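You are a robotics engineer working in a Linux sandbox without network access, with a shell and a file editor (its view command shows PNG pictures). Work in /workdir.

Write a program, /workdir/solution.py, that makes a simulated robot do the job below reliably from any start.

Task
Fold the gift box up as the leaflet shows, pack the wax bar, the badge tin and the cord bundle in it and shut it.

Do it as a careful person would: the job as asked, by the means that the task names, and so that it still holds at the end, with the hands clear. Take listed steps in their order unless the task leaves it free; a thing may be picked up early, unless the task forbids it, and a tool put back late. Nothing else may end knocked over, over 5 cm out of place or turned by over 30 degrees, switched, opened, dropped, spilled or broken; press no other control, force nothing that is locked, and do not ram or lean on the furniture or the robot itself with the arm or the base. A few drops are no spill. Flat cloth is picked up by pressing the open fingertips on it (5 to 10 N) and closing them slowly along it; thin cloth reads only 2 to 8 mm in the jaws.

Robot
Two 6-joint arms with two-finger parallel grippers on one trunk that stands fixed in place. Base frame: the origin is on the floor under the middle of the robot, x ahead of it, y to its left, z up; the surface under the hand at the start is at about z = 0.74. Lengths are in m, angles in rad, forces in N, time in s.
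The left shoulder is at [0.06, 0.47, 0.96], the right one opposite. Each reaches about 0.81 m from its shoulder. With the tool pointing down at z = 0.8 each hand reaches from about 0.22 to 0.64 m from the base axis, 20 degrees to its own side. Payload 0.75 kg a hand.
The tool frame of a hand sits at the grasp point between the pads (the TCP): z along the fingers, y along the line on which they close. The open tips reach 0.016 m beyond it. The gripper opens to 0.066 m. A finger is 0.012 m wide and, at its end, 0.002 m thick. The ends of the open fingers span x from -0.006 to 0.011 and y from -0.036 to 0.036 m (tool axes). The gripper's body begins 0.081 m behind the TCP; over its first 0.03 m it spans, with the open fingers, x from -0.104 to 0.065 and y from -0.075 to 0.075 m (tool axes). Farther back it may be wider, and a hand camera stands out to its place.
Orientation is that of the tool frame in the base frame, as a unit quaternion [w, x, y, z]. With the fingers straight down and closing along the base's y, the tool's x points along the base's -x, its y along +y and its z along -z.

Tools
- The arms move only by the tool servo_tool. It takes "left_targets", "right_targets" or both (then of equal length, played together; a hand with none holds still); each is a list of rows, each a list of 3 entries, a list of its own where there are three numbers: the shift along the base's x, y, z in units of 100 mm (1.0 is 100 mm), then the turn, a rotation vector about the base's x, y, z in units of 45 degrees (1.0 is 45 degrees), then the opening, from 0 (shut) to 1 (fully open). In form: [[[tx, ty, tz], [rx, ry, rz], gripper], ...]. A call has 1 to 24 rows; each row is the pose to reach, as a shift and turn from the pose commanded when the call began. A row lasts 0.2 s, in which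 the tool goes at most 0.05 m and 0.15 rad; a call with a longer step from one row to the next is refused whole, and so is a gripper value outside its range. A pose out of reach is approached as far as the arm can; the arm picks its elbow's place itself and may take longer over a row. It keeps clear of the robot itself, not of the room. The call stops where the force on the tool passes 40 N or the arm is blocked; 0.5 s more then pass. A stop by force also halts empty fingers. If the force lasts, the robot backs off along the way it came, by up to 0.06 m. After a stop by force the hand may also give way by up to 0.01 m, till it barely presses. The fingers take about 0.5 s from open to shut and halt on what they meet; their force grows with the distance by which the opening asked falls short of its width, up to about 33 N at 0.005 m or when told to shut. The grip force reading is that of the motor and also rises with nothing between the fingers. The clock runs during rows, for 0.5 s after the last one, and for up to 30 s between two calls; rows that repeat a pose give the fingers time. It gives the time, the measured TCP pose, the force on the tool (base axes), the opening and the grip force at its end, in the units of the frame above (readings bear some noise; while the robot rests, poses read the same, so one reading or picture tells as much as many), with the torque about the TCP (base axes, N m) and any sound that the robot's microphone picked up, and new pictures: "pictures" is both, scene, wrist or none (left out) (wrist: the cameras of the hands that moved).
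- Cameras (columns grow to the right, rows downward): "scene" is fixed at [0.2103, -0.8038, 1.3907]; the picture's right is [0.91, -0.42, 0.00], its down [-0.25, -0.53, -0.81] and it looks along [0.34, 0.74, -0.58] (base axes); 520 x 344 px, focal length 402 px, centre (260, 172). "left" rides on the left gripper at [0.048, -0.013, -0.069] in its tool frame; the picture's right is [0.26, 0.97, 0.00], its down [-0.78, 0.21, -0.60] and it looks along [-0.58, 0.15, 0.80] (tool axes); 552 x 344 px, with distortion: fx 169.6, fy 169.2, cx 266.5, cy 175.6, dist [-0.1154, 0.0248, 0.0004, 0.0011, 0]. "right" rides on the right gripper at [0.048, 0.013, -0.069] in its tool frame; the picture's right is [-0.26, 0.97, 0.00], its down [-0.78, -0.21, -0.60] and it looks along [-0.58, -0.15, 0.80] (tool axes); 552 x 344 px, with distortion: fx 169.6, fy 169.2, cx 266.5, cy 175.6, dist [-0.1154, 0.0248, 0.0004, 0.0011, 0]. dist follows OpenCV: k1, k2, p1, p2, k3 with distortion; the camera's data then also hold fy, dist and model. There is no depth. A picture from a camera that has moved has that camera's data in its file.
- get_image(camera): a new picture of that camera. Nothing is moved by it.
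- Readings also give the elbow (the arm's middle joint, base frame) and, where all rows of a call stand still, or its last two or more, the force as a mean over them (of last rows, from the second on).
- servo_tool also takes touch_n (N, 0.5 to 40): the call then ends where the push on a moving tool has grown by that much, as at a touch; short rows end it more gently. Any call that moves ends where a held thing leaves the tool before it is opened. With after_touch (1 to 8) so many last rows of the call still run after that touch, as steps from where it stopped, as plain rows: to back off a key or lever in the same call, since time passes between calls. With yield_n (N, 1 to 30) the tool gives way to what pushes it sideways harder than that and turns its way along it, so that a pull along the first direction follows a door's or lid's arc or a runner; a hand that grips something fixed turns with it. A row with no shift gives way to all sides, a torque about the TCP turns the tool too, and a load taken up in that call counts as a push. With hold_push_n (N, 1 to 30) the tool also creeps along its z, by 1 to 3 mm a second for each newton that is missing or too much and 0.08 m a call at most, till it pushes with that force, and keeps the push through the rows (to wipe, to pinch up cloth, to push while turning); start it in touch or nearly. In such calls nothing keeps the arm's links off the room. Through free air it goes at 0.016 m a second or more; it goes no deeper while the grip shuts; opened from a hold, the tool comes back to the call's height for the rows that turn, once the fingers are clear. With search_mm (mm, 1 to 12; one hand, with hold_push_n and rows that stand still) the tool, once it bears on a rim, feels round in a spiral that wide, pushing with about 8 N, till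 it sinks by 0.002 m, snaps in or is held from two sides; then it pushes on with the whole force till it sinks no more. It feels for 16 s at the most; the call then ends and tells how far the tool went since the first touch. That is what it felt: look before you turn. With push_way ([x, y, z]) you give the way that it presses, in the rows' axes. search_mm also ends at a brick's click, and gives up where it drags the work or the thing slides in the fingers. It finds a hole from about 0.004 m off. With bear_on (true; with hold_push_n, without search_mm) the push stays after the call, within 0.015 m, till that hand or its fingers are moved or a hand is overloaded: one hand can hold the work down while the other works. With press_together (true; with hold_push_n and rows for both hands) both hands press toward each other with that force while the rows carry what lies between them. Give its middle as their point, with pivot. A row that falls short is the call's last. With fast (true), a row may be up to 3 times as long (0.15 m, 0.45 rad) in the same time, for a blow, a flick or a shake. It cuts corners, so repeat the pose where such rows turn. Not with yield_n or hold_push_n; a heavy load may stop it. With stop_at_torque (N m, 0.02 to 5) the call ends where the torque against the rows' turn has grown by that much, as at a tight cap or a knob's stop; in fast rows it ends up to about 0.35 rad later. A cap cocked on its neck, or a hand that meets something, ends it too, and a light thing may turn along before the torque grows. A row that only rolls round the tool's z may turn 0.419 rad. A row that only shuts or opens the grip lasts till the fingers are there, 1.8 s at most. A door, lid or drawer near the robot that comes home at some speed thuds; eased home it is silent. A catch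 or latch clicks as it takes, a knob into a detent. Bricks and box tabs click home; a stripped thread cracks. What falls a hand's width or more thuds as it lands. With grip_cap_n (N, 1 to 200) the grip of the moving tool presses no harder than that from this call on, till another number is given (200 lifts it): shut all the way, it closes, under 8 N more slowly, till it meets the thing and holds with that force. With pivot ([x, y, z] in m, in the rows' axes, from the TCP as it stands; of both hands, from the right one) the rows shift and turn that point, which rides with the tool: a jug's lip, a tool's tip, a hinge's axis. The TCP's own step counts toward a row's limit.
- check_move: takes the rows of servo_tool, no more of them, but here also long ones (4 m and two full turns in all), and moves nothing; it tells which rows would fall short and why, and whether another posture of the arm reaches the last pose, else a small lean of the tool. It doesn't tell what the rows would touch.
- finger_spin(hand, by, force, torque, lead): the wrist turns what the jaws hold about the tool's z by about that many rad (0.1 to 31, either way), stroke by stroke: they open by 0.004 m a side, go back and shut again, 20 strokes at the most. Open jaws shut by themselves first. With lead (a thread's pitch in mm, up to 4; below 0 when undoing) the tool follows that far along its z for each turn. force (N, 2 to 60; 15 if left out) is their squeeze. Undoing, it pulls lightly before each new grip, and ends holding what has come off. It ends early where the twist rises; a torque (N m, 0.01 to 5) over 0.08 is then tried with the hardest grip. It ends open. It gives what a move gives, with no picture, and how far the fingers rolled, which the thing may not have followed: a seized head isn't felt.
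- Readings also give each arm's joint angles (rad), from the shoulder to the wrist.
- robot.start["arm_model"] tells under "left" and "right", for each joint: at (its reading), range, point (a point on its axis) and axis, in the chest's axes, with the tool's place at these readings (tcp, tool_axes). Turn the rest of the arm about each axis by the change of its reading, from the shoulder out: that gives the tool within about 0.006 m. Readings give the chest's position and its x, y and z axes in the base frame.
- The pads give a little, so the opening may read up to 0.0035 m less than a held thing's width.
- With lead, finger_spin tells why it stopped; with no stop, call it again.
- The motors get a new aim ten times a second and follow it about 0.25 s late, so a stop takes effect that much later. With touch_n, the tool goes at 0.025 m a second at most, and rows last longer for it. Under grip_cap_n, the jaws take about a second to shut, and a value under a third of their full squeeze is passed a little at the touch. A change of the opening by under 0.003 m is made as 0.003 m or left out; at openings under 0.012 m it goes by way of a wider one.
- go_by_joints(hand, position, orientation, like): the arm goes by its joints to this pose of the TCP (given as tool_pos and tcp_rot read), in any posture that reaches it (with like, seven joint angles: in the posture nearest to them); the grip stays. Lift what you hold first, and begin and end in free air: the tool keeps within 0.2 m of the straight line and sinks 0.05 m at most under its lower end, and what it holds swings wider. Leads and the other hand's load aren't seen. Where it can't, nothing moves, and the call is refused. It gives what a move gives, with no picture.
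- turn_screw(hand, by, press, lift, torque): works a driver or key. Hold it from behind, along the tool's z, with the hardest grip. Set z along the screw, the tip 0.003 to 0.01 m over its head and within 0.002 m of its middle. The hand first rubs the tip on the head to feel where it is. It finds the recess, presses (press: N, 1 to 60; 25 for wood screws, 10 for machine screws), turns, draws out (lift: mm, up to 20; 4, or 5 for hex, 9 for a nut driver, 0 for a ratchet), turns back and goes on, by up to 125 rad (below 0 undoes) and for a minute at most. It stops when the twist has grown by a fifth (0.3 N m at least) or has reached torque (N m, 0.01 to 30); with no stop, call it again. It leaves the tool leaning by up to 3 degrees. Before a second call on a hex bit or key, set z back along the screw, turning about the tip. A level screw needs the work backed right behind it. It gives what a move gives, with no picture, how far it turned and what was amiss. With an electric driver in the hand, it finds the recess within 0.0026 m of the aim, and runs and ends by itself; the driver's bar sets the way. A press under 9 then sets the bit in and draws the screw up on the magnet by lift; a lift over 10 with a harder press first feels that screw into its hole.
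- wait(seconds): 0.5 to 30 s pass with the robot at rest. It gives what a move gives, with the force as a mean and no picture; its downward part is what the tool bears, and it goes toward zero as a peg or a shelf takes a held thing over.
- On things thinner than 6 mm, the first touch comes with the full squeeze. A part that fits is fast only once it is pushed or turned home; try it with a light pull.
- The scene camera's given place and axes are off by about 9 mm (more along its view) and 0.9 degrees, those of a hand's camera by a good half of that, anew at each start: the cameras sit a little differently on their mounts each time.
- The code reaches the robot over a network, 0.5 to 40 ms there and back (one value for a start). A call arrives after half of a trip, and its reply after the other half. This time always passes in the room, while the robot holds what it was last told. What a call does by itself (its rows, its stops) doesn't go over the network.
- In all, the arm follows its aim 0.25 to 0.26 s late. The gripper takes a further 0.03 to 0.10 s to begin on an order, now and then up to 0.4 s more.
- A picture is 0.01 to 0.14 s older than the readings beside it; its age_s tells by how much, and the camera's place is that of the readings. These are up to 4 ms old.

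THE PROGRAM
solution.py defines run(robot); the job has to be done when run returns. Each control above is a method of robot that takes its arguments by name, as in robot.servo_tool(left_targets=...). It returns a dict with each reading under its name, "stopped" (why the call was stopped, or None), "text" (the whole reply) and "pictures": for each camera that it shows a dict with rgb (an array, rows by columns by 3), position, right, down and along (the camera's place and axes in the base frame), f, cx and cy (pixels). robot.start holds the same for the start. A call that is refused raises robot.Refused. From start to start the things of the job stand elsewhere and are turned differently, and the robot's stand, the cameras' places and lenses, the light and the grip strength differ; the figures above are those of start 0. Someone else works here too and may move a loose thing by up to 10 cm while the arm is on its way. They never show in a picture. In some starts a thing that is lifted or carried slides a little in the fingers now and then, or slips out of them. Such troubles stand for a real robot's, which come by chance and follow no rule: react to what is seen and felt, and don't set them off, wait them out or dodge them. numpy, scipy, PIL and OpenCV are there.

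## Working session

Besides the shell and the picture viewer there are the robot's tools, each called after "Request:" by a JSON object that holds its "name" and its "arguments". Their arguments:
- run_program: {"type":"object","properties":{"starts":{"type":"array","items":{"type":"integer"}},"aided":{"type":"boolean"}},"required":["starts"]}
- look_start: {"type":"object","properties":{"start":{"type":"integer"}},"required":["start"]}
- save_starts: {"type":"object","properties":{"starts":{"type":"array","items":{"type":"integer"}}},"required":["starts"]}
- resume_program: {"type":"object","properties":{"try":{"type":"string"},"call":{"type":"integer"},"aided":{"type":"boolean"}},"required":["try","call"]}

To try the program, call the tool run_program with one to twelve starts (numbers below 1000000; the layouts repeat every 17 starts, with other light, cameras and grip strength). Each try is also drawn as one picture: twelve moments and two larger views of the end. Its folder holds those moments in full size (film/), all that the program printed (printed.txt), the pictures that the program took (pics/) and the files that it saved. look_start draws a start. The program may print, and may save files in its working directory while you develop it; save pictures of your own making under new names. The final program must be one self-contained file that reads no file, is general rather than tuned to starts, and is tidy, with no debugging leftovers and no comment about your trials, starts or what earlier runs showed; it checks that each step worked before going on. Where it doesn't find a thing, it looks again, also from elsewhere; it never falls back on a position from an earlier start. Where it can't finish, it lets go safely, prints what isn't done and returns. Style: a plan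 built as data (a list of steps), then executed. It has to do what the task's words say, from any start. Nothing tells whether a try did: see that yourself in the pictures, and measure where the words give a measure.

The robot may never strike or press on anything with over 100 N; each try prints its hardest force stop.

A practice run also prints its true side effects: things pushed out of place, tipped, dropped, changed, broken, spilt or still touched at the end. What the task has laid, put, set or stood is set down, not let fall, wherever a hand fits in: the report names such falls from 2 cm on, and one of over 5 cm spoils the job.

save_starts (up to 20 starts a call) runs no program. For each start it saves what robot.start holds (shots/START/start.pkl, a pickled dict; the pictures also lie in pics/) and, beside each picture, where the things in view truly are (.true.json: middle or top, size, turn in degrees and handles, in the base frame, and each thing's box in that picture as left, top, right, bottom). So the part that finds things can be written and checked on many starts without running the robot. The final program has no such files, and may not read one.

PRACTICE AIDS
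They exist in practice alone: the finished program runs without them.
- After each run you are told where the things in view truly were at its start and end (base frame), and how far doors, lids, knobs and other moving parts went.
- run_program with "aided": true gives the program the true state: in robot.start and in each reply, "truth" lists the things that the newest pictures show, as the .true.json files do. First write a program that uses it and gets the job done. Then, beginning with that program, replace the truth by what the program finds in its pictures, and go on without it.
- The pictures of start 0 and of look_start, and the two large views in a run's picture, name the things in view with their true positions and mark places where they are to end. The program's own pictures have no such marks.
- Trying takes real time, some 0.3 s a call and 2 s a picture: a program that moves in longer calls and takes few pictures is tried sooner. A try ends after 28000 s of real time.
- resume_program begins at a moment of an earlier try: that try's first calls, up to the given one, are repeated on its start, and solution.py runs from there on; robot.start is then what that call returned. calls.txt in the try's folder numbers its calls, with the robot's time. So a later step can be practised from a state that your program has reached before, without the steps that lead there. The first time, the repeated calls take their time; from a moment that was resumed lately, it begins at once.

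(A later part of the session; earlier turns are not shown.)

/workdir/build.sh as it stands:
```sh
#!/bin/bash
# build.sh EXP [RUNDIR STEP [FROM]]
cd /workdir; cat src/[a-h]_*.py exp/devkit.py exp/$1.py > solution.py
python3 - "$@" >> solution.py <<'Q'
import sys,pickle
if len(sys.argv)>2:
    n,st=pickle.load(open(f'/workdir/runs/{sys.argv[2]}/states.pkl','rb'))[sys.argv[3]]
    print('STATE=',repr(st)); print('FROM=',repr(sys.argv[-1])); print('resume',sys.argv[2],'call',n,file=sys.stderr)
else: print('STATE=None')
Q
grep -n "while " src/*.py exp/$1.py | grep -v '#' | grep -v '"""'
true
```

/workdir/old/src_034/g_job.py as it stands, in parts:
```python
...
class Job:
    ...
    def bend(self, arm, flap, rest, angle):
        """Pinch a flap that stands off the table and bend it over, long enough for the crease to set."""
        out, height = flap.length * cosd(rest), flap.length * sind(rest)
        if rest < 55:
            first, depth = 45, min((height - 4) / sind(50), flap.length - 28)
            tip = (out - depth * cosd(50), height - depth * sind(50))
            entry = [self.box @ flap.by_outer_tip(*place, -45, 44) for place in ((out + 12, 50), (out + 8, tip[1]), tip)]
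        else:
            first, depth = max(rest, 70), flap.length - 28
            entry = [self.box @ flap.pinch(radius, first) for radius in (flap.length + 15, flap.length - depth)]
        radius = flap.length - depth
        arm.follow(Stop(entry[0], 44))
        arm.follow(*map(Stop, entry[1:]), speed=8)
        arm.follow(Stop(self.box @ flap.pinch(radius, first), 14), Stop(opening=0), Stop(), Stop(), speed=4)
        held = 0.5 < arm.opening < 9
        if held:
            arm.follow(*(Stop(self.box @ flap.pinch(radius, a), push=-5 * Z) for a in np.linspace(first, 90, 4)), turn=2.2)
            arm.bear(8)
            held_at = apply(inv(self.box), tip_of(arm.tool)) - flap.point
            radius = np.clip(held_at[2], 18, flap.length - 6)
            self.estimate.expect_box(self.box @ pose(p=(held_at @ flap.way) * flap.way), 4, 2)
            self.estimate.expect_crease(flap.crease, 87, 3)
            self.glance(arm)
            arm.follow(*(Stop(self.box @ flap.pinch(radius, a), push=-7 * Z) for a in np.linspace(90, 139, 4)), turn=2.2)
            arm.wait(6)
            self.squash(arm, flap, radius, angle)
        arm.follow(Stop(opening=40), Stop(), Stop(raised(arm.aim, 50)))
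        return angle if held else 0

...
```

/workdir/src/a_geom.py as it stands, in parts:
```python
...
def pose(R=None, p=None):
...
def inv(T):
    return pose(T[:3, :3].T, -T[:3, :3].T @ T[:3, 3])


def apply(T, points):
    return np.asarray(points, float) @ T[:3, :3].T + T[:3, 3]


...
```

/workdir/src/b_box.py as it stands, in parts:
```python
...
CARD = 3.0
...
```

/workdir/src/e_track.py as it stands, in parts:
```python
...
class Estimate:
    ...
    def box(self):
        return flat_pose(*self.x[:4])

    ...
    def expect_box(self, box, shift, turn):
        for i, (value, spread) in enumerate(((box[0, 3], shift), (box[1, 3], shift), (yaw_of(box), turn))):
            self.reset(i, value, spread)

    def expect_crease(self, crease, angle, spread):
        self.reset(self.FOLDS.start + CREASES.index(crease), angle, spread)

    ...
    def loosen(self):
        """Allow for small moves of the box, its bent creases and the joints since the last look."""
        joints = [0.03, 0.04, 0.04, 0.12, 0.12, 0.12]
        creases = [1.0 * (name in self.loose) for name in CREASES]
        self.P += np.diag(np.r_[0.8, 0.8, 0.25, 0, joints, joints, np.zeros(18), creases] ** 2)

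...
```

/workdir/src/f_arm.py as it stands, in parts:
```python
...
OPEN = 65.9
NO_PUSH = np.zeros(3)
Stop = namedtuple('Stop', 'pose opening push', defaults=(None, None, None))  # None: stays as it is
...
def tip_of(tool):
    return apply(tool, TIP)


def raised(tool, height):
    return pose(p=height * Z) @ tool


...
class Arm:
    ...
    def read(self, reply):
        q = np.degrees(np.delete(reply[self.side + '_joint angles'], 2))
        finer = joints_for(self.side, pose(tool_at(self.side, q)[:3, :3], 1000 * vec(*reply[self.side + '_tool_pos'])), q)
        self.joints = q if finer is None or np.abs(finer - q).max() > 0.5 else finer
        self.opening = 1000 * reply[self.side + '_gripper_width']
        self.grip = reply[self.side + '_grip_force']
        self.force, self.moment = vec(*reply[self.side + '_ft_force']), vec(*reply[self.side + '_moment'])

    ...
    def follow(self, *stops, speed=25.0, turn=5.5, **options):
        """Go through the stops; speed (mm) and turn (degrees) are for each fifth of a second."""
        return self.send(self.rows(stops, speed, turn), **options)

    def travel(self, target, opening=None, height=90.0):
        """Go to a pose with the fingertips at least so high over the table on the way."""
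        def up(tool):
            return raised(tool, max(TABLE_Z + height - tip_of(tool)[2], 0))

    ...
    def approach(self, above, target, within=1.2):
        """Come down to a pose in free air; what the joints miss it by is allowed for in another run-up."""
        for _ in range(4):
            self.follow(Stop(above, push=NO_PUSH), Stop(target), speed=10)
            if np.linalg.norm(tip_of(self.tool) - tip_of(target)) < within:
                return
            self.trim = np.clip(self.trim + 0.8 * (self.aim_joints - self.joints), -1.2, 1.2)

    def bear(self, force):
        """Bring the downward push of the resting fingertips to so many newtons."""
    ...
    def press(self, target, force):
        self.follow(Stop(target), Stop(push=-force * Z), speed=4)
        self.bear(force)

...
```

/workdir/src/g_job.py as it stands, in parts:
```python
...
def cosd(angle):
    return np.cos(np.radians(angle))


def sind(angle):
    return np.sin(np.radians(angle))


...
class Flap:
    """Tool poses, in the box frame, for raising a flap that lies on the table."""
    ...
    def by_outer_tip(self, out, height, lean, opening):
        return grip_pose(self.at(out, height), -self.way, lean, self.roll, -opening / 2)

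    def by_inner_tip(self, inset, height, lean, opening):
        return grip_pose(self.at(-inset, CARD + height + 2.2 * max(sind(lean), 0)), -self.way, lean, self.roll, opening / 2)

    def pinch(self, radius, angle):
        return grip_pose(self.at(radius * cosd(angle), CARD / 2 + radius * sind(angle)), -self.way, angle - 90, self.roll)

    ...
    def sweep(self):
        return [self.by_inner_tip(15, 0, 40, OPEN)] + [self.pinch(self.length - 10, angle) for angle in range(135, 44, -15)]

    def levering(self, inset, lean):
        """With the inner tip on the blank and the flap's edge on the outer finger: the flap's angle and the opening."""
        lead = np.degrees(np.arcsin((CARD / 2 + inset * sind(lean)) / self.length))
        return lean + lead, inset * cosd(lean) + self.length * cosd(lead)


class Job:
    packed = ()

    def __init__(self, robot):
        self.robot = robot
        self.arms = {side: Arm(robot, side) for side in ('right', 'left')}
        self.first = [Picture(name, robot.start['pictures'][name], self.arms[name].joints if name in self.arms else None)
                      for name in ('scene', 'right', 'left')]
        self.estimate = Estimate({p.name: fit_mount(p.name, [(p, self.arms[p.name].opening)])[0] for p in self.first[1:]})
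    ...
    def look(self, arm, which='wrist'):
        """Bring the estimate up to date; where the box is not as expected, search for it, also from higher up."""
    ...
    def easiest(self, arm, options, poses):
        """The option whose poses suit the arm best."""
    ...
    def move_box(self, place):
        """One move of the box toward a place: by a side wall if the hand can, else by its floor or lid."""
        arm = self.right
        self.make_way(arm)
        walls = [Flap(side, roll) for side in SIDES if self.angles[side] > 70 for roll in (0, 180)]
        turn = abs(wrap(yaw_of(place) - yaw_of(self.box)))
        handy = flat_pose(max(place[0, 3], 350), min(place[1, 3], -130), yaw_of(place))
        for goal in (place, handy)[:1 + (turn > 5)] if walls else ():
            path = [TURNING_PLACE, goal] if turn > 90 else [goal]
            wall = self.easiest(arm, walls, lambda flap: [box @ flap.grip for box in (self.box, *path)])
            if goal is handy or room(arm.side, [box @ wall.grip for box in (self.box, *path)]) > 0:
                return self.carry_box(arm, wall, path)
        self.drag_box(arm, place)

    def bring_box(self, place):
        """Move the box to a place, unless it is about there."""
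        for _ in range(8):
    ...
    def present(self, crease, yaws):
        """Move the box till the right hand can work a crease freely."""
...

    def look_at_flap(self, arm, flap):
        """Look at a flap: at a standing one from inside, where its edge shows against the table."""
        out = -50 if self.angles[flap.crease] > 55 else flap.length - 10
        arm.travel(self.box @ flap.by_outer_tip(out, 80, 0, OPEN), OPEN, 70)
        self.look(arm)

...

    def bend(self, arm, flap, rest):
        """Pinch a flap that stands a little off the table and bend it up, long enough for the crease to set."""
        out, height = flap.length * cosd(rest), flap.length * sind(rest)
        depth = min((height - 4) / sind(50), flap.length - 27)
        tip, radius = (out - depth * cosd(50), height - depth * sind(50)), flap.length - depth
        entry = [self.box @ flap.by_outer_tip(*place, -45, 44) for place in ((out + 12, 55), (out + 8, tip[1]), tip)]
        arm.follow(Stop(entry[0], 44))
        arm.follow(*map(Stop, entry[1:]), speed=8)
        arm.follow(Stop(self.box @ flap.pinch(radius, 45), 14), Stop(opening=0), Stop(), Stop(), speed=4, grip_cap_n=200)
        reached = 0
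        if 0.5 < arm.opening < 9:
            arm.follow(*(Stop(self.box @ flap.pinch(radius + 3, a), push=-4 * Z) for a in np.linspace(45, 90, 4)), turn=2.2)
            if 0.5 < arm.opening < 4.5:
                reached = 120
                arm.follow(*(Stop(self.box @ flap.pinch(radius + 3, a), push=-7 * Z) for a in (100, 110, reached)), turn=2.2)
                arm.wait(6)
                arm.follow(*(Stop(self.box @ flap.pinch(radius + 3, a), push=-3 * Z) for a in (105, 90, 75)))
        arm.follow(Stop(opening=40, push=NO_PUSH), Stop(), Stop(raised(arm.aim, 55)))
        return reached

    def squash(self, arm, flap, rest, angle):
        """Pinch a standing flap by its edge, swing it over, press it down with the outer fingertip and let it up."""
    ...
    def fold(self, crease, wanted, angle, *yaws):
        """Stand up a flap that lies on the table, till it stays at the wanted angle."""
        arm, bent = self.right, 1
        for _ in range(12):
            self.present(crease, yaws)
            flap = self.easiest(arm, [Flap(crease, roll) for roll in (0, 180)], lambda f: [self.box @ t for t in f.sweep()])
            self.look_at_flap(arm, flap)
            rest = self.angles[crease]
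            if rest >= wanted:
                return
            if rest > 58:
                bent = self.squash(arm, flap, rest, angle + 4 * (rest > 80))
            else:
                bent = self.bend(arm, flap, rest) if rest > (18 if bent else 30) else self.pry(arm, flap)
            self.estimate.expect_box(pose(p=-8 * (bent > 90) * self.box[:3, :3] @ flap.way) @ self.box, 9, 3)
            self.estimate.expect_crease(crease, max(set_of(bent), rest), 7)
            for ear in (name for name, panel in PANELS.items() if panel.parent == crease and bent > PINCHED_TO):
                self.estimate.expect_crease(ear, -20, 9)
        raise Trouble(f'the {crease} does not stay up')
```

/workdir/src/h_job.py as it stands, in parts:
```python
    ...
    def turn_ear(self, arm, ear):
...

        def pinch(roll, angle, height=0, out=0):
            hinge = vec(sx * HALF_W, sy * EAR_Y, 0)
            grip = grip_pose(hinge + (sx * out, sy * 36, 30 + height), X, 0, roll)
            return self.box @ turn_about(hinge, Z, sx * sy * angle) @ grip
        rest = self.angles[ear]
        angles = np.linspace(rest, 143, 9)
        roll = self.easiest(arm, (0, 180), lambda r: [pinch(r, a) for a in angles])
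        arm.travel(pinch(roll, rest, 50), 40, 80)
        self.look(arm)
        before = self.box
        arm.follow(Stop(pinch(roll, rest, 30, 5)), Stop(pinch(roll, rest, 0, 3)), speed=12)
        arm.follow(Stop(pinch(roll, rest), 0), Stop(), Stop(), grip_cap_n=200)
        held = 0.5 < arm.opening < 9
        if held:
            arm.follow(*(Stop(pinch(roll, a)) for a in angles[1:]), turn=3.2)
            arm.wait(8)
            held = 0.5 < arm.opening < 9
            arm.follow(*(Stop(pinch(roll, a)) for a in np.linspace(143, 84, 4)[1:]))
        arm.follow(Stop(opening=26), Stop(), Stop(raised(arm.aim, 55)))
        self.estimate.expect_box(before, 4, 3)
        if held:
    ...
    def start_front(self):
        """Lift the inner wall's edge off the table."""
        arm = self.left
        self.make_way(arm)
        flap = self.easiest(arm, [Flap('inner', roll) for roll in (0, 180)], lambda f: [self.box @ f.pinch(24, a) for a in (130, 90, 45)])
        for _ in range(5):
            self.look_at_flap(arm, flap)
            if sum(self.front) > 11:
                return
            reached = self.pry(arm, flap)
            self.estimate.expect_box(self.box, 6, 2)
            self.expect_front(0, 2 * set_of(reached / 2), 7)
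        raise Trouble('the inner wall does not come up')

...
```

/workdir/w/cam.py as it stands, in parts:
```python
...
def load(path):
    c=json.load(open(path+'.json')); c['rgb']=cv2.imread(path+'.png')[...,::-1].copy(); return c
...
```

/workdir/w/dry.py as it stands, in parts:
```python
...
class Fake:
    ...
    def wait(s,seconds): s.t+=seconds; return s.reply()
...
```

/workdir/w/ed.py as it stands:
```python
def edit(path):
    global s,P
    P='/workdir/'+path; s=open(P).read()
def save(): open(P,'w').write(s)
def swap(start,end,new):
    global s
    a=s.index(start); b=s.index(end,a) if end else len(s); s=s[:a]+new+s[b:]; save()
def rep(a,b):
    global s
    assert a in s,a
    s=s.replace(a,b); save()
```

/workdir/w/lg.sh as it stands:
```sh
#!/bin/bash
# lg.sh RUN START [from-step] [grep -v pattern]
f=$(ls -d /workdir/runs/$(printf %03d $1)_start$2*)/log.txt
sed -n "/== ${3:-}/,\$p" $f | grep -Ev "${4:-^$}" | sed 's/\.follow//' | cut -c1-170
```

View /workdir/w/a.png

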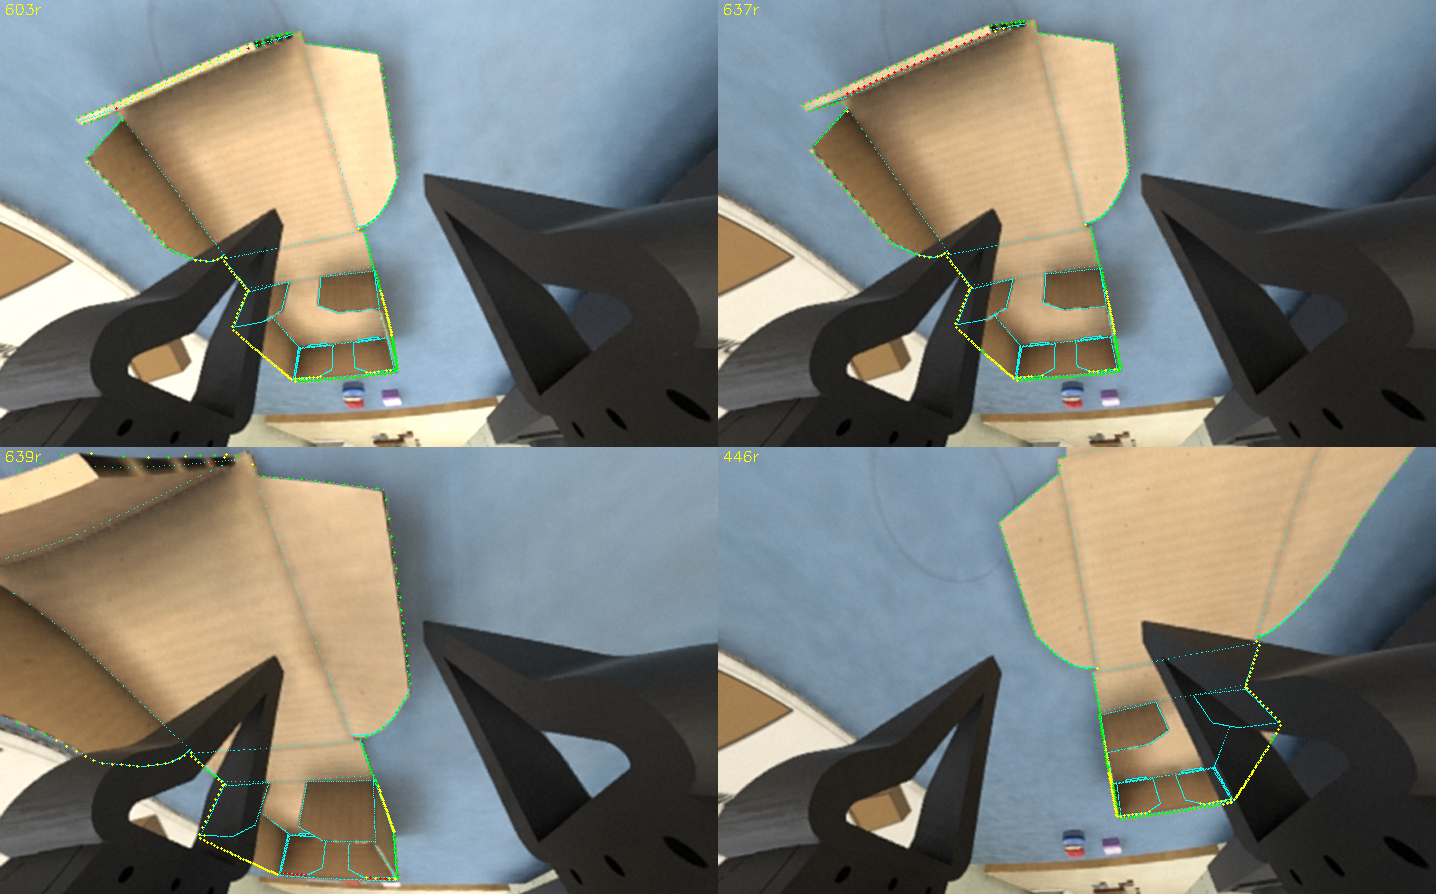

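```bash
cd /workdir && grep -E '^#(4[5-7][0-9]|64[0-9]|65[0-6]) ' runs/038_start3/log.txt | grep -v 'bear\|approach' | sed 's/\.follow//' | cut -c1-120 | head -44
```

```text
#450 905s pry.press r [-88 210 2] L4 e[0.3 1.0 -0.4] F[2 1 22] w65.7/0 | 331,-79,179 
#451 906s level_by_feel r [-88 210 1] L3 e[-0.5 0.9 0.4] F[-1 -0 25] w65.1/0 | 331,-79,179 
#452 907s level_by_feel r [-87 210 1] L3 e[0.1 0.9 0.2] F[-4 -3 14] w65.7/0 | 331,-79,179 
#453 907s level_by_feel r [-87 210 1] L3 e[0.3 1.1 -0.2] F[-6 -3 12] w66.0/0 | 331,-79,179 
#454 908s level_by_feel r [-87 210 1] L2 e[0.7 1.1 -0.4] F[-7 -4 10] w65.4/0 | 331,-79,179 
#458 912s pry r [-83 210 1] L2 e[1.8 1.1 -0.9] F[-9 -4 25] w57.3/15 | 331,-79,179 
#459 914s pry r [-80 211 7] L10 e[3.7 1.7 -1.8] F[-10 -8 21] w54.0/10 | 331,-80,178 w-=36
#461 919s wait r [-80 211 7] L10 e[4.1 1.8 -1.7] F[-11 -6 23] w53.7/10 | 331,-80,178 
#462 921s pry r [-79 211 11] L18 e[3.8 1.9 -2.3] F[-10 -6 23] w51.6/8 | 331,-80,178 w-=48
#463 925s wait r [-79 211 11] L18 e[3.8 1.8 -2.3] F[-11 -7 23] w51.6/8 | 331,-80,178 
#464 927s pry r [-77 210 14] L26 e[3.6 1.2 -2.9] F[-10 -5 18] w49.2/8 | 331,-80,178 w-=59
#467 932s wait r [-75 211 14] L26 e[5.5 1.6 -2.9] F[-9 -4 25] w48.9/7 | 330,-80,178 w-=60
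#468 934s pry r [-72 209 16] L33 e[5.4 0.4 -4.4] F[-9 1 36] w46.8/1 | 330,-80,178 w-=69
#473 938s pry r [-72 210 17] L34 e[5.5 1.1 -2.9] F[-2 1 16] w48.0/0 | 329,-80,178 w-=68
#474 941s pry r [-77 208 81] L35 e[0.8 -1.2 1.0] F[-1 -0 -3] w66.0/0 | 328,-80,178 w-=38
#475 943s look_at_flap.travel r [-73 209 79] L0 e[-0.5 0.3 -1.3] F[5 3 1] w66.0/0 | 328,-80,178 
#476 look r 122/2/5 moved[-2.6 -1.2 -1.2] err[-5.  -1.6 -1.1] w-=34(38)
#477 947s bend r [-104 210 71] L45 e[0.2 1.0 0.8] F[8 3 2] w44.1/0 | 328,-80,178 
#478 949s bend r [-81 210 28] L45 e[1.0 1.4 0.7] F[-8 -3 -4] w44.1/0 | 328,-80,178 
#479 951s bend r [-90 208 24] L45 e[0.9 -0.6 3.3] F[9 3 4] w2.1/30 | 325,-79,177 w-=43
#644 1273s pry.press r [88 208 2] L4 e[-0.1 -0.8 -0.3] F[-1 -0 20] w64.5/0 | 487,-80,-179 
#645 1274s pry.press r [87 208 2] L4 e[-0.4 -0.8 -0.4] F[-5 -3 25] w65.1/0 | 487,-80,-179 
#646 1275s level_by_feel r [87 208 2] L4 e[0.0 -0.8 0.6] F[2 1 25] w65.1/0 | 487,-80,-179 
#647 1275s level_by_feel r [88 208 1] L3 e[0.1 -0.6 0.2] F[1 -1 22] w64.8/0 | 487,-80,-179 
#648 1276s level_by_feel r [87 209 1] L3 e[-0.2 -0.3 -0.2] F[1 -1 22] w64.8/0 | 487,-80,-179 
#649 1277s level_by_feel r [87 209 1] L2 e[-0.1 -0.3 -0.5] F[4 1 24] w65.4/0 | 487,-80,-179 
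#650 1278s pry r [84 209 2] L2 e[-1.1 -0.4 -0.3] F[3 0 20] w53.4/12 | 486,-80,-179 
#651 1281s pry r [82 209 7] L10 e[-1.9 -0.1 -1.8] F[5 1 21] w50.7/4 | 486,-80,-179 w+=43
#653 1284s pry r [85 209 8] L11 e[0.7 0.0 -0.7] F[4 1 19] w57.3/9 | 486,-79,-179 w+=24
#654 1286s pry r [81 209 69] L11 e[-2.9 -0.1 0.4] F[0 0 -4] w66.0/0 | 491,-78,-178 
#655 1286s look_at_flap.travel r [82 209 71] L11 e[-2.2 0.3 0.2] F[0 0 -4] w66.0/0 | 491,-78,-178 
#656 1288s look_at_flap.travel r [70 209 81] L0 e[-2.3 0.2 1.2] F[-6 -3 -2] w66.0/0 | 491,-78,-178 
```

```bash
cd /workdir && python3 - <<'E'
exec(open('w/ed.py').read())
edit('src/g_job.py')
swap("    def levering(","class Job:",'''    def levering(self, inset, lean, rest):
        """With the inner tip on the blank and the flap's edge on the outer finger: the flap's angle and the opening."""
        lead = np.degrees(np.arcsin(sind(rest) + (CARD / 2 + inset * sind(lean)) / self.length))
        return lean + lead, inset * cosd(lean) + self.length * cosd(lead)


''')
swap("    def look_at_flap","    def bend(",'''    def doubt(self, *creases):
        """Have the next look measure these creases afresh."""
        for crease in creases:
            if abs(self.angles[crease]) > 3:
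                self.estimate.expect_crease(crease, self.angles[crease], 7)

    def look_at_flap(self, arm, flap):
        """Measure a flap: a standing one from inside, where its edge shows against the table."""
        out = -50 if self.angles[flap.crease] > 55 else flap.length - 10
        arm.travel(self.box @ flap.by_outer_tip(out, 80, 0, OPEN), OPEN, 70)
        self.doubt(flap.crease)
        self.look(arm)
        return self.angles[flap.crease]

    def pry(self, arm, flap, rest, leans=(11, 19, 27, 35)):
        """Lift a low flap: one fingertip holds the blank down while the other finger levers the edge up."""
        def fork(lean, opening=OPEN, height=0):
            return self.box @ flap.by_inner_tip(inset, height, lean, opening)

        def lever(lean):
            span = flap.levering(inset, lean, rest)[1]
            return Stop(fork(lean, span), span - 11)

        def level_by_feel():
            for lean in np.arange(-3.4, -0.9, 0.4):
                arm.follow(Stop(fork(lean)))
                if arm.moment @ self.box[:3, :3] @ np.cross(flap.way, Z) < -0.33:
                    return lean
        flat = rest < 12
        inset, first = min(OPEN - flap.length * cosd(rest) - (3 if flat else 5), 17), -3.8 if flat else 0
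        arm.follow(Stop(fork(first, height=45), OPEN), Stop(fork(first, height=10 + rest / 2)))
        self.look(arm)
        arm.approach(fork(first, height=25), fork(first, height=4), 1.6)
        arm.press(fork(first, height=1.4 * flat), 24)
        inset = (flap.point - apply(inv(self.box), tip_of(arm.tool))) @ flap.way + OPEN / 2
        level, reached = level_by_feel() if flat else first, 0
        if level is not None:
            arm.bear(25)
            arm.follow(lever(level), Stop(), Stop(), Stop(), grip_cap_n=15)
            for last, lean in zip((level, *leans), leans):
                if arm.grip < 5:
                    break
                arm.follow(*map(lever, np.linspace(last, lean, 4)[1:]), turn=1.3)
                arm.bear(25)
                if arm.grip >= 5:
                    reached = flap.levering(inset, lean, rest)[0]
                    arm.wait(8 if lean == leans[-1] else 3)
            arm.follow(Stop(opening=min(arm.opening + 3, OPEN), push=0.5 * arm.push), Stop(), grip_cap_n=200)
        arm.follow(Stop(push=NO_PUSH), Stop(raised(arm.aim, 4), OPEN), Stop(), Stop(raised(arm.aim, 60)))
        return reached

''')
rep("depth = min((height - 4) / sind(50), flap.length - 27)","depth, first = min((height - 4) / sind(50), flap.length - 26), max(rest + 8, 45)")
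rep("arm.follow(Stop(self.box @ flap.pinch(radius, 45), 14), Stop(opening=0)","arm.follow(Stop(self.box @ flap.pinch(radius, first), 14), Stop(opening=0)")
rep("Stop(self.box @ flap.pinch(radius + 3, a), push=-4 * Z) for a in np.linspace(45, 90, 4)), turn=2.2)","Stop(self.box @ flap.pinch(radius + 3, a), push=(45 - a) / 15 * Z) for a in np.linspace(first, 90, 4)), turn=2.2)")
swap("        arm, bent = self.right, 1","            self.estimate.expect_box(pose(p=-8",'''        arm = self.right
        for attempt in range(14):
            self.present(crease, yaws)
            flap = self.easiest(arm, [Flap(crease, roll) for roll in (0, 180)], lambda f: [self.box @ t for t in f.sweep()])
            rest = self.look_at_flap(arm, flap)
            if rest >= wanted:
                return
            if rest > 58:
                bent = self.squash(arm, flap, rest, angle + 4 * (rest > 80))
            elif rest > 28 - attempt:
                bent = self.bend(arm, flap, rest)
            else:
                bent = self.pry(arm, flap, max(rest, 0), (11, 19, 27, 35) if rest < 12 else (10, 19, 28))
''')
rep("self.estimate.expect_crease(ear, -20, 9)","self.estimate.expect_crease(ear, -20, 5.5)")
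edit('src/e_track.py')
rep("creases = [1.0 * (name in self.loose)","creases = [0.3 * (name in self.loose)")
edit('src/h_job.py')
rep("reached = self.pry(arm, flap)","reached = self.pry(arm, flap, 0, (11, 19, 27, 35, 42))")
rep('''        arm.travel(pinch(roll, rest, 50), 40, 80)
        self.look(arm)
        before = self.box
''','''        arm.travel(pinch(roll, rest, 50), 40, 80)
        self.doubt(ear)
        self.look(arm)
        before, rest = self.box, self.angles[ear]
        angles = np.linspace(rest, 143, 9)
''')
edit('src/g_job.py')
rep("                self.estimate.expect_crease(crease, self.angles[crease], 7)\n\n    def look_at_flap","                self.estimate.expect_crease(crease, self.angles[crease], 7)\n\n    def look_at_flap")
E
python3 - <<'E'
import pickle
print({k:v[0] for k,v in pickle.load(open('/workdir/runs/038_start3/states.pkl','rb')).items()})
E
./build.sh f5 038_start3 wing2; timeout 280 python3 w/dry.py 3 | cut -c1-150 | grep -E 'END|FAIL|close'
```

```text
{'off': 404, 'wing1': 408, 'flap': 502, 'wing2': 563}
END call 631 real 1s s+=89 be+=83 fe+=90 back=-0 front=90 rim=80 inner=99 w+=0 s-=90 lid=0 be-=84 flap=98 w-=90 fe-=90
close: {}resume 038_start3 call 563
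```

Request:
{"name": "resume_program", "arguments": {"try": "038_start3", "call": 563, "aided": true}}

```text
start 3: the program ran to its end; ended at 1368 s after 111 calls; force stops 0; side effects: none; picture: runs/039_start3/film.png
truly, at the start (base frame, m): gift box middle [0.429, -0.108, 0.741], turned -167.0 degrees; wax bar middle [0.587, 0.271, 0.749], turned 76.0 degrees; gift box inside top [0.43, -0.11, 0.743], turned -167.0 degrees; badge tin middle [0.638, 0.165, 0.749], turned 11.0 degrees; cord bundle middle [0.559, 0.081, 0.749], turned -19.0 degrees; gift box right side middle [0.33, -0.13, 0.741], turned to -0.0 degrees (shut 90.0, open 0.0); gift box right back ear middle [0.353, -0.234, 0.741], turned to 0.0 degrees (shut 90.0, open 0.0); gift box right front ear middle [0.306, -0.025, 0.741], turned to -0.0 degrees (shut 90.0, open 0.0); gift box back wall middle [0.453, -0.213, 0.741], turned to -0.0 degrees (shut 90.0, open 0.0); gift box front wall middle [0.406, -0.003, 0.741], turned to -0.0 degrees (shut 90.0, open 0.0); gift box wall top middle [0.399, 0.025, 0.741], turned to -0.0 degrees (shut 90.0, open 0.0); gift box inner wall middle [0.393, 0.053, 0.741], turned to 0.0 degrees (shut 90.0, open 0.0); gift box right lid wing middle [0.386, -0.335, 0.741], turned to 0.0 degrees (shut 90.0, open 0.0); gift box left side middle [0.529, -0.086, 0.741], turned to -0.0 degrees (shut 90.0, open 0.0); gift box lid middle [0.475, -0.312, 0.741], turned to 0.0 degrees (shut 90.0, open 0.0); gift box left back ear middle [0.552, -0.19, 0.741], turned to 0.0 degrees (shut 90.0, open 0.0)
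truly, at the end (base frame, m): gift box middle [0.484, -0.082, 0.742], turned -179.0 degrees; wax bar middle [0.445, 0.323, 0.749], turned 90.0 degrees; gift box inside top [0.484, -0.084, 0.743], turned -179.0 degrees; badge tin middle [0.52, 0.219, 0.749], turned -34.0 degrees; cord bundle middle [0.543, 0.33, 0.749], turned 86.0 degrees; gift box lid middle [0.486, -0.291, 0.741], turned to 0.1 degrees (shut 90.0, open 0.0); gift box left lid wing middle [0.563, -0.294, 0.761], turned to 75.2 degrees (shut 90.0, open 0.0); gift box lid flap middle [0.487, -0.365, 0.762], turned to 97.5 degrees (shut 90.0, open 0.0); gift box right lid wing middle [0.414, -0.295, 0.761], turned to 90.4 degrees (shut 90.0, open 0.0); gift box back wall middle [0.485, -0.189, 0.742], turned to -0.2 degrees (shut 90.0, open 0.0); gift box left back ear middle [0.533, -0.163, 0.767], turned to 83.9 degrees (shut 90.0, open 0.0); gift box right back ear middle [0.436, -0.164, 0.767], turned to 83.2 degrees (shut 90.0, open 0.0); gift box left side middle [0.56, -0.081, 0.767], turned to 89.5 degrees (shut 90.0, open 0.0); gift box right side middle [0.407, -0.083, 0.767], turned to 89.7 degrees (shut 90.0, open 0.0); gift box wall top middle [0.483, -0.003, 0.793], turned to 79.9 degrees (shut 90.0, open 0.0); gift box inner wall middle [0.483, -0.007, 0.768], turned to 99.2 degrees (shut 90.0, open 0.0)
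truly, parts that move: gift box right side turns from 90 (shut) to 0 (open) degrees: -0 at the start, -0 to 89.7 on the way, 89.7 at the end; gift box right back ear turns from 90 (shut) to 0 (open) degrees: 0 at the start, 0 to 83.4 on the way, 83.2 at the end; gift box right front ear turns from 90 (shut) to 0 (open) degrees: -0 at the start, -0 to -0 on the way, -0 at the end; gift box back wall turns from 90 (shut) to 0 (open) degrees: -0 at the start, -0.2 to 0.3 on the way, -0.2 at the end; gift box front wall turns from 90 (shut) to 0 (open) degrees: -0 at the start, -0 to 89.5 on the way, 89.5 at the end; gift box wall top turns from 90 (shut) to 0 (open) degrees: -0 at the start, -0 to 79.9 on the way, 79.9 at the end; gift box inner wall turns from 90 (shut) to 0 (open) degrees: 0 at the start, 0 to 99.2 on the way, 99.2 at the end; gift box right lid wing turns from 90 (shut) to 0 (open) degrees: 0 at the start, 0 to 155.2 on the way, 90.4 at the end
#674 look r 120/17/8 moved[-0.7 -1.6 -0.1] err[-7.3 -3.4 -0.8] w+=91(90) w-=90(75)
END call 674 real 242s s+=90 be+=83 fe+=90 back=-0 front=90 rim=80 inner=99 w+=90 s-=90 lid=0 be-=84 flap=98 w-=75 fe-=90
```

```bash
cd /workdir && w/lg.sh 39 3 wing2 'travel|<genexpr>|level_by|look s|wait|carry' | grep -E '=|FAIL' | cut -c1-130
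```

```text
== wing2 at call 563
#585 1172s pry r [85 211 7] L11 e[0.5 1.8 -1.6] F[7 3 26] w56.7/13 | 482,-78,-180 w+=17
#587 1178s pry r [84 211 12] L19 e[0.4 1.9 -1.5] F[8 4 27] w55.5/14 | 482,-78,-180 w+=28
#589 1184s pry r [83 211 15] L27 e[1.6 2.0 -2.2] F[11 4 31] w51.6/14 | 482,-78,-180 w+=37
#592 1192s pry r [80 211 15] L35 e[1.4 1.7 -4.6] F[11 5 25] w42.9/0 | 482,-78,-180 w+=16
#596 look r 166/10/2 moved[4.  2.1 0.6] err[-6.4 -2.3 -0.7] w+=13(16)
#598 look r 132/12/0 moved[ 0.3  0.  -0. ] err[-6.1 -2.2 -0.8] w+=13(16)
#607 1212s pry r [85 210 2] L1 e[0.7 0.6 -0.6] F[6 1 25] w57.6/15 | 486,-76,-179 w+=19
#608 1214s pry r [83 210 7] L10 e[0.5 0.7 -1.3] F[10 4 27] w56.1/13 | 486,-76,-179 w+=33
#610 1220s pry r [81 210 11] L19 e[0.3 0.9 -1.7] F[11 3 27] w53.7/13 | 486,-76,-179 w+=46
#612 1226s pry r [81 210 14] L28 e[3.1 1.0 -2.5] F[15 5 30] w48.0/12 | 486,-76,-179 w+=56
#615 1236s pry r [79 209 15] L29 e[1.3 0.5 -1.7] F[10 3 13] w48.9/0 | 488,-76,-179 w+=30
#618 look r 167/11/1 moved[6.2 1.2 1.1] err[-5.9 -3.  -0.6] w+=28(30)
#621 1248s bend r [91 212 19] L45 e[0.4 3.2 -0.9] F[-1 -0 3] w3.3/30 | 498,-73,-176 w+=33
#622 1253s bend r [66 208 36] L1 e[-5.9 -1.0 5.1] F[4 2 9] w2.1/29 | 497,-69,-177 w+=86
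#623 1257s bend r [49 208 32] L28 e[-8.5 -0.9 5.2] F[3 1 9] w1.8/30 | 498,-70,-177 w+=117
#625 1266s bend r [77 209 35] L16 e[-2.0 -0.5 5.2] F[-4 -2 4] w1.8/30 | 498,-72,-178 w+=74
#626 1267s bend r [77 207 86] L15 e[-2.1 -2.4 1.9] F[0 -0 -4] w39.9/0 | 498,-72,-178 w+=68
#635 look r 122/5/3 moved[-0.2 -0.8 -0. ] err[-6.4 -2.1 -0.3] w+=68(68)
#639 1293s squash r [49 207 22] L46 e[0.1 -2.1 -1.4] F[11 4 7] w1.8/30 | 481,-78,-179 w+=136 w-=79
#640 1296s squash r [35 209 13] L27 e[-4.5 0.1 -4.0] F[-6 -3 1] w16.2/1 | 487,-79,-179 w+=149 w-=75
#644 1305s squash r [30 209 15] L2 e[0.6 0.3 -0.2] F[-2 -0 0] w29.4/0 | 487,-79,-179 w+=148
#648 1316s squash r [59 210 35] L0 e[-0.8 0.8 1.6] F[-5 -3 -3] w29.1/0 | 491,-76,-176 w+=88
#651 look r 125/22/8 moved[1.4 0.6 4.5] err[-6.  -3.5  0.3] w+=84(88) w-=91(75)
#653 1324s squash r [78 210 32] L5 e[2.5 1.3 -1.7] F[1 2 4] w1.8/30 | 489,-76,-176 w+=85
#655 1330s squash r [49 208 22] L46 e[-0.2 -0.8 -1.9] F[12 3 7] w1.8/30 | 491,-73,-175 w+=136
#656 1333s squash r [36 210 12] L27 e[-3.7 0.7 -5.1] F[-7 -3 1] w16.5/1 | 496,-73,-175 w+=150
#657 1337s squash r [29 210 12] L2 e[0.7 0.8 -1.4] F[-6 -2 2] w26.4/1 | 497,-73,-175 w+=155
#658 1338s squash r [29 210 13] L2 e[0.7 0.9 -0.6] F[-5 -2 1] w29.4/0 | 497,-73,-175 w+=153
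#664 1353s squash r [59 209 35] L0 e[-0.4 -0.1 1.2] F[-6 -1 -3] w29.1/0 | 500,-71,-172 w+=90
#667 look r 107/1/3 moved[0.4 6.6 3.1] err[-6.6 -1.4 -0.6] w+=94(90) w-=91(75)
#672 look r 100/3/2 moved[-0.4 -1.  -0.1] err[-6.6 -1.8 -0.7] w+=94(90) w-=90(75)
#674 look r 120/17/8 moved[-0.7 -1.6 -0.1] err[-7.3 -3.4 -0.8] w+=91(90) w-=90(75)
END call 674 real 242s s+=90 be+=83 fe+=90 back=-0 front=90 rim=80 inner=99 w+=90 s-=90 lid=0 be-=84 flap=98 w-=75 fe-=90
```

```bash
cd /workdir && ls runs | tail -3 && grep -n "def \|^[A-Z_]* =" src/g_job.py | cut -c1-120 && sed -n '/def squash/,$p' src/g_job.py
```

```text
037_start3
038_start3
039_start3
6:FLAPS = {'side': (51.0, 650), 'inner': (55.0, 0), 'flap': (43.0, 380), 'wing': (43.0, 380)}
7:LATCHED = {'front': 90, 'rim': 80, 'inner': 99, 'front ear+': 90, 'front ear-': 90, 'side+': 89.5, 'side-': 89.5}
8:SIDES = ('side+', 'side-')
9:PINCHED_TO = 136  # a flap pinched any farther over would bring the hand onto the wall opposite
11:TURNING_PLACE = flat_pose(510, -450, 90)
12:MIDDLE = flat_pose(340, 0, 180)  # where both hands reach the box
14:HANDOVER = (385.0, 35.0)
15:SLOTS = ((445, 320), (545, 320), (520, 220), (505, 135), (590, 310), (560, 230))
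16:ITEM_GRIP = grip_pose((0, 0, 4), Y)
19:def cosd(angle):
23:def sind(angle):
27:def set_of(bend):
32:HAND_BODY = np.array(corners((-28, 28), (-75, 0, 75), (-72, -95)) + corners((65,), (-30, 30), (-60, -88))
36:def room(side, poses):
44:def clearance(poses, other):
50:def distance(arm, place):
54:def stretched(arm, point):
60:def nearer(place, by_right):
66:def inner_wall(front, curl, radius, off=0.0):
75:    def __init__(self, crease, roll):
81:    def at(self, out, height):
84:    def by_outer_tip(self, out, height, lean, opening):
87:    def by_inner_tip(self, inset, height, lean, opening):
90:    def pinch(self, radius, angle):
93:    def pressing(self, radius, angle, lean, opening):
98:    def sweep(self):
101:    def levering(self, inset, lean, rest):
110:    def __init__(self, robot):
122:    def box(self):
126:    def angles(self):
130:    def right(self):
134:    def left(self):
137:    def other(self, arm):
142:    def take_in(self, pictures):
147:    def refind(self, pictures, shift, turn):
159:    def glance(self, arm, which='wrist'):
163:    def look(self, arm, which='wrist'):
175:    def find_box(self):
181:    def park(self, arm):
187:    def make_way(self, arm):
190:    def easiest(self, arm, options, poses):
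192:        def merit(option):
201:    def freedom(self, crease, box):
205:    def place_for(self, crease, yaws):
207:        def merit(box):
218:    def drag_box(self, arm, target):
220:        def on_card(height):
235:    def carry_box(self, arm, wall, places):
247:    def move_box(self, place):
261:    def bring_box(self, place):
269:    def present(self, crease, yaws):
283:    def doubt(self, *creases):
289:    def look_at_flap(self, arm, flap):
297:    def pry(self, arm, flap, rest, leans=(11, 19, 27, 35)):
299:        def fork(lean, opening=OPEN, height=0):
302:        def lever(lean):
306:        def level_by_feel():
334:    def bend(self, arm, flap, rest):
354:    def squash(self, arm, flap, rest, angle):
356:        def pressing(bend, lean, opening, moment):
376:    def fold(self, crease, wanted, angle, *yaws):
    def squash(self, arm, flap, rest, angle):
        """Pinch a standing flap by its edge, swing it over, press it down with the outer fingertip and let it up."""
        def pressing(bend, lean, opening, moment):
            way = unit(cosd(bend) * Z - 0.7 * sind(bend) * self.box[:3, :3] @ flap.way)
            return Stop(self.box @ flap.pressing(radius, bend, lean, opening), opening, moment / radius * way)
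        radius, first = flap.length - 11, np.clip(rest, 65, 95)
        arm.follow(Stop(self.box @ flap.pinch(flap.length + 25, first), 40), Stop(self.box @ flap.pinch(radius, first)), speed=12)
        arm.follow(Stop(opening=0), Stop(), Stop(), grip_cap_n=200)
        if 0.5 < arm.opening < 9:
            arm.follow(*(Stop(self.box @ flap.pinch(radius, a), push=-7 * Z) for a in np.linspace(first, PINCHED_TO, 6)[1:]), turn=2.2)
        held = 0.5 < arm.opening < 4.5
        if held:
            arm.follow(Stop(push=pressing(PINCHED_TO, 0, 0, 450).push), Stop(), pressing(141, 41, 12, 450), pressing(146, 28, 16, 450), turn=2)
            arm.follow(pressing(151, 14, 22, (450 + flap.moment) / 2), pressing(angle, 2, 28, flap.moment), turn=1.5)
            for _ in range(3):
                excess = tip_of(arm.tool)[2] - tip_of(arm.aim)[2]
                arm.follow(Stop(push=arm.push + np.clip(2 * excess, -5, min(6, 29 - arm.force[2])) * unit(arm.push)))
                arm.wait(3)
            arm.follow(*(pressing(a, 0, 28, m) for a, m in ((140, 220), (120, 50), (100, 0), (90, 0))), speed=4)
        arm.follow(Stop(opening=40, push=NO_PUSH), Stop(), Stop(raised(arm.aim, 50)))
        return angle * held

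    def fold(self, crease, wanted, angle, *yaws):
        """Stand up a flap that lies on the table, till it stays at the wanted angle."""
        arm = self.right
        for attempt in range(14):
            self.present(crease, yaws)
            flap = self.easiest(arm, [Flap(crease, roll) for roll in (0, 180)], lambda f: [self.box @ t for t in f.sweep()])
            rest = self.look_at_flap(arm, flap)
            if rest >= wanted:
                return
            if rest > 58:
                bent = self.squash(arm, flap, rest, angle + 4 * (rest > 80))
            elif rest > 28 - attempt:
                bent = self.bend(arm, flap, rest)
            else:
                bent = self.pry(arm, flap, max(rest, 0), (11, 19, 27, 35) if rest < 12 else (10, 19, 28))
            self.estimate.expect_box(pose(p=-8 * (bent > 90) * self.box[:3, :3] @ flap.way) @ self.box, 9, 3)
            self.estimate.expect_crease(crease, max(set_of(bent), rest), 7)
            for ear in (name for name, panel in PANELS.items() if panel.parent == crease and bent > PINCHED_TO):
                self.estimate.expect_crease(ear, -20, 5.5)
        raise Trouble(f'the {crease} does not stay up')
```

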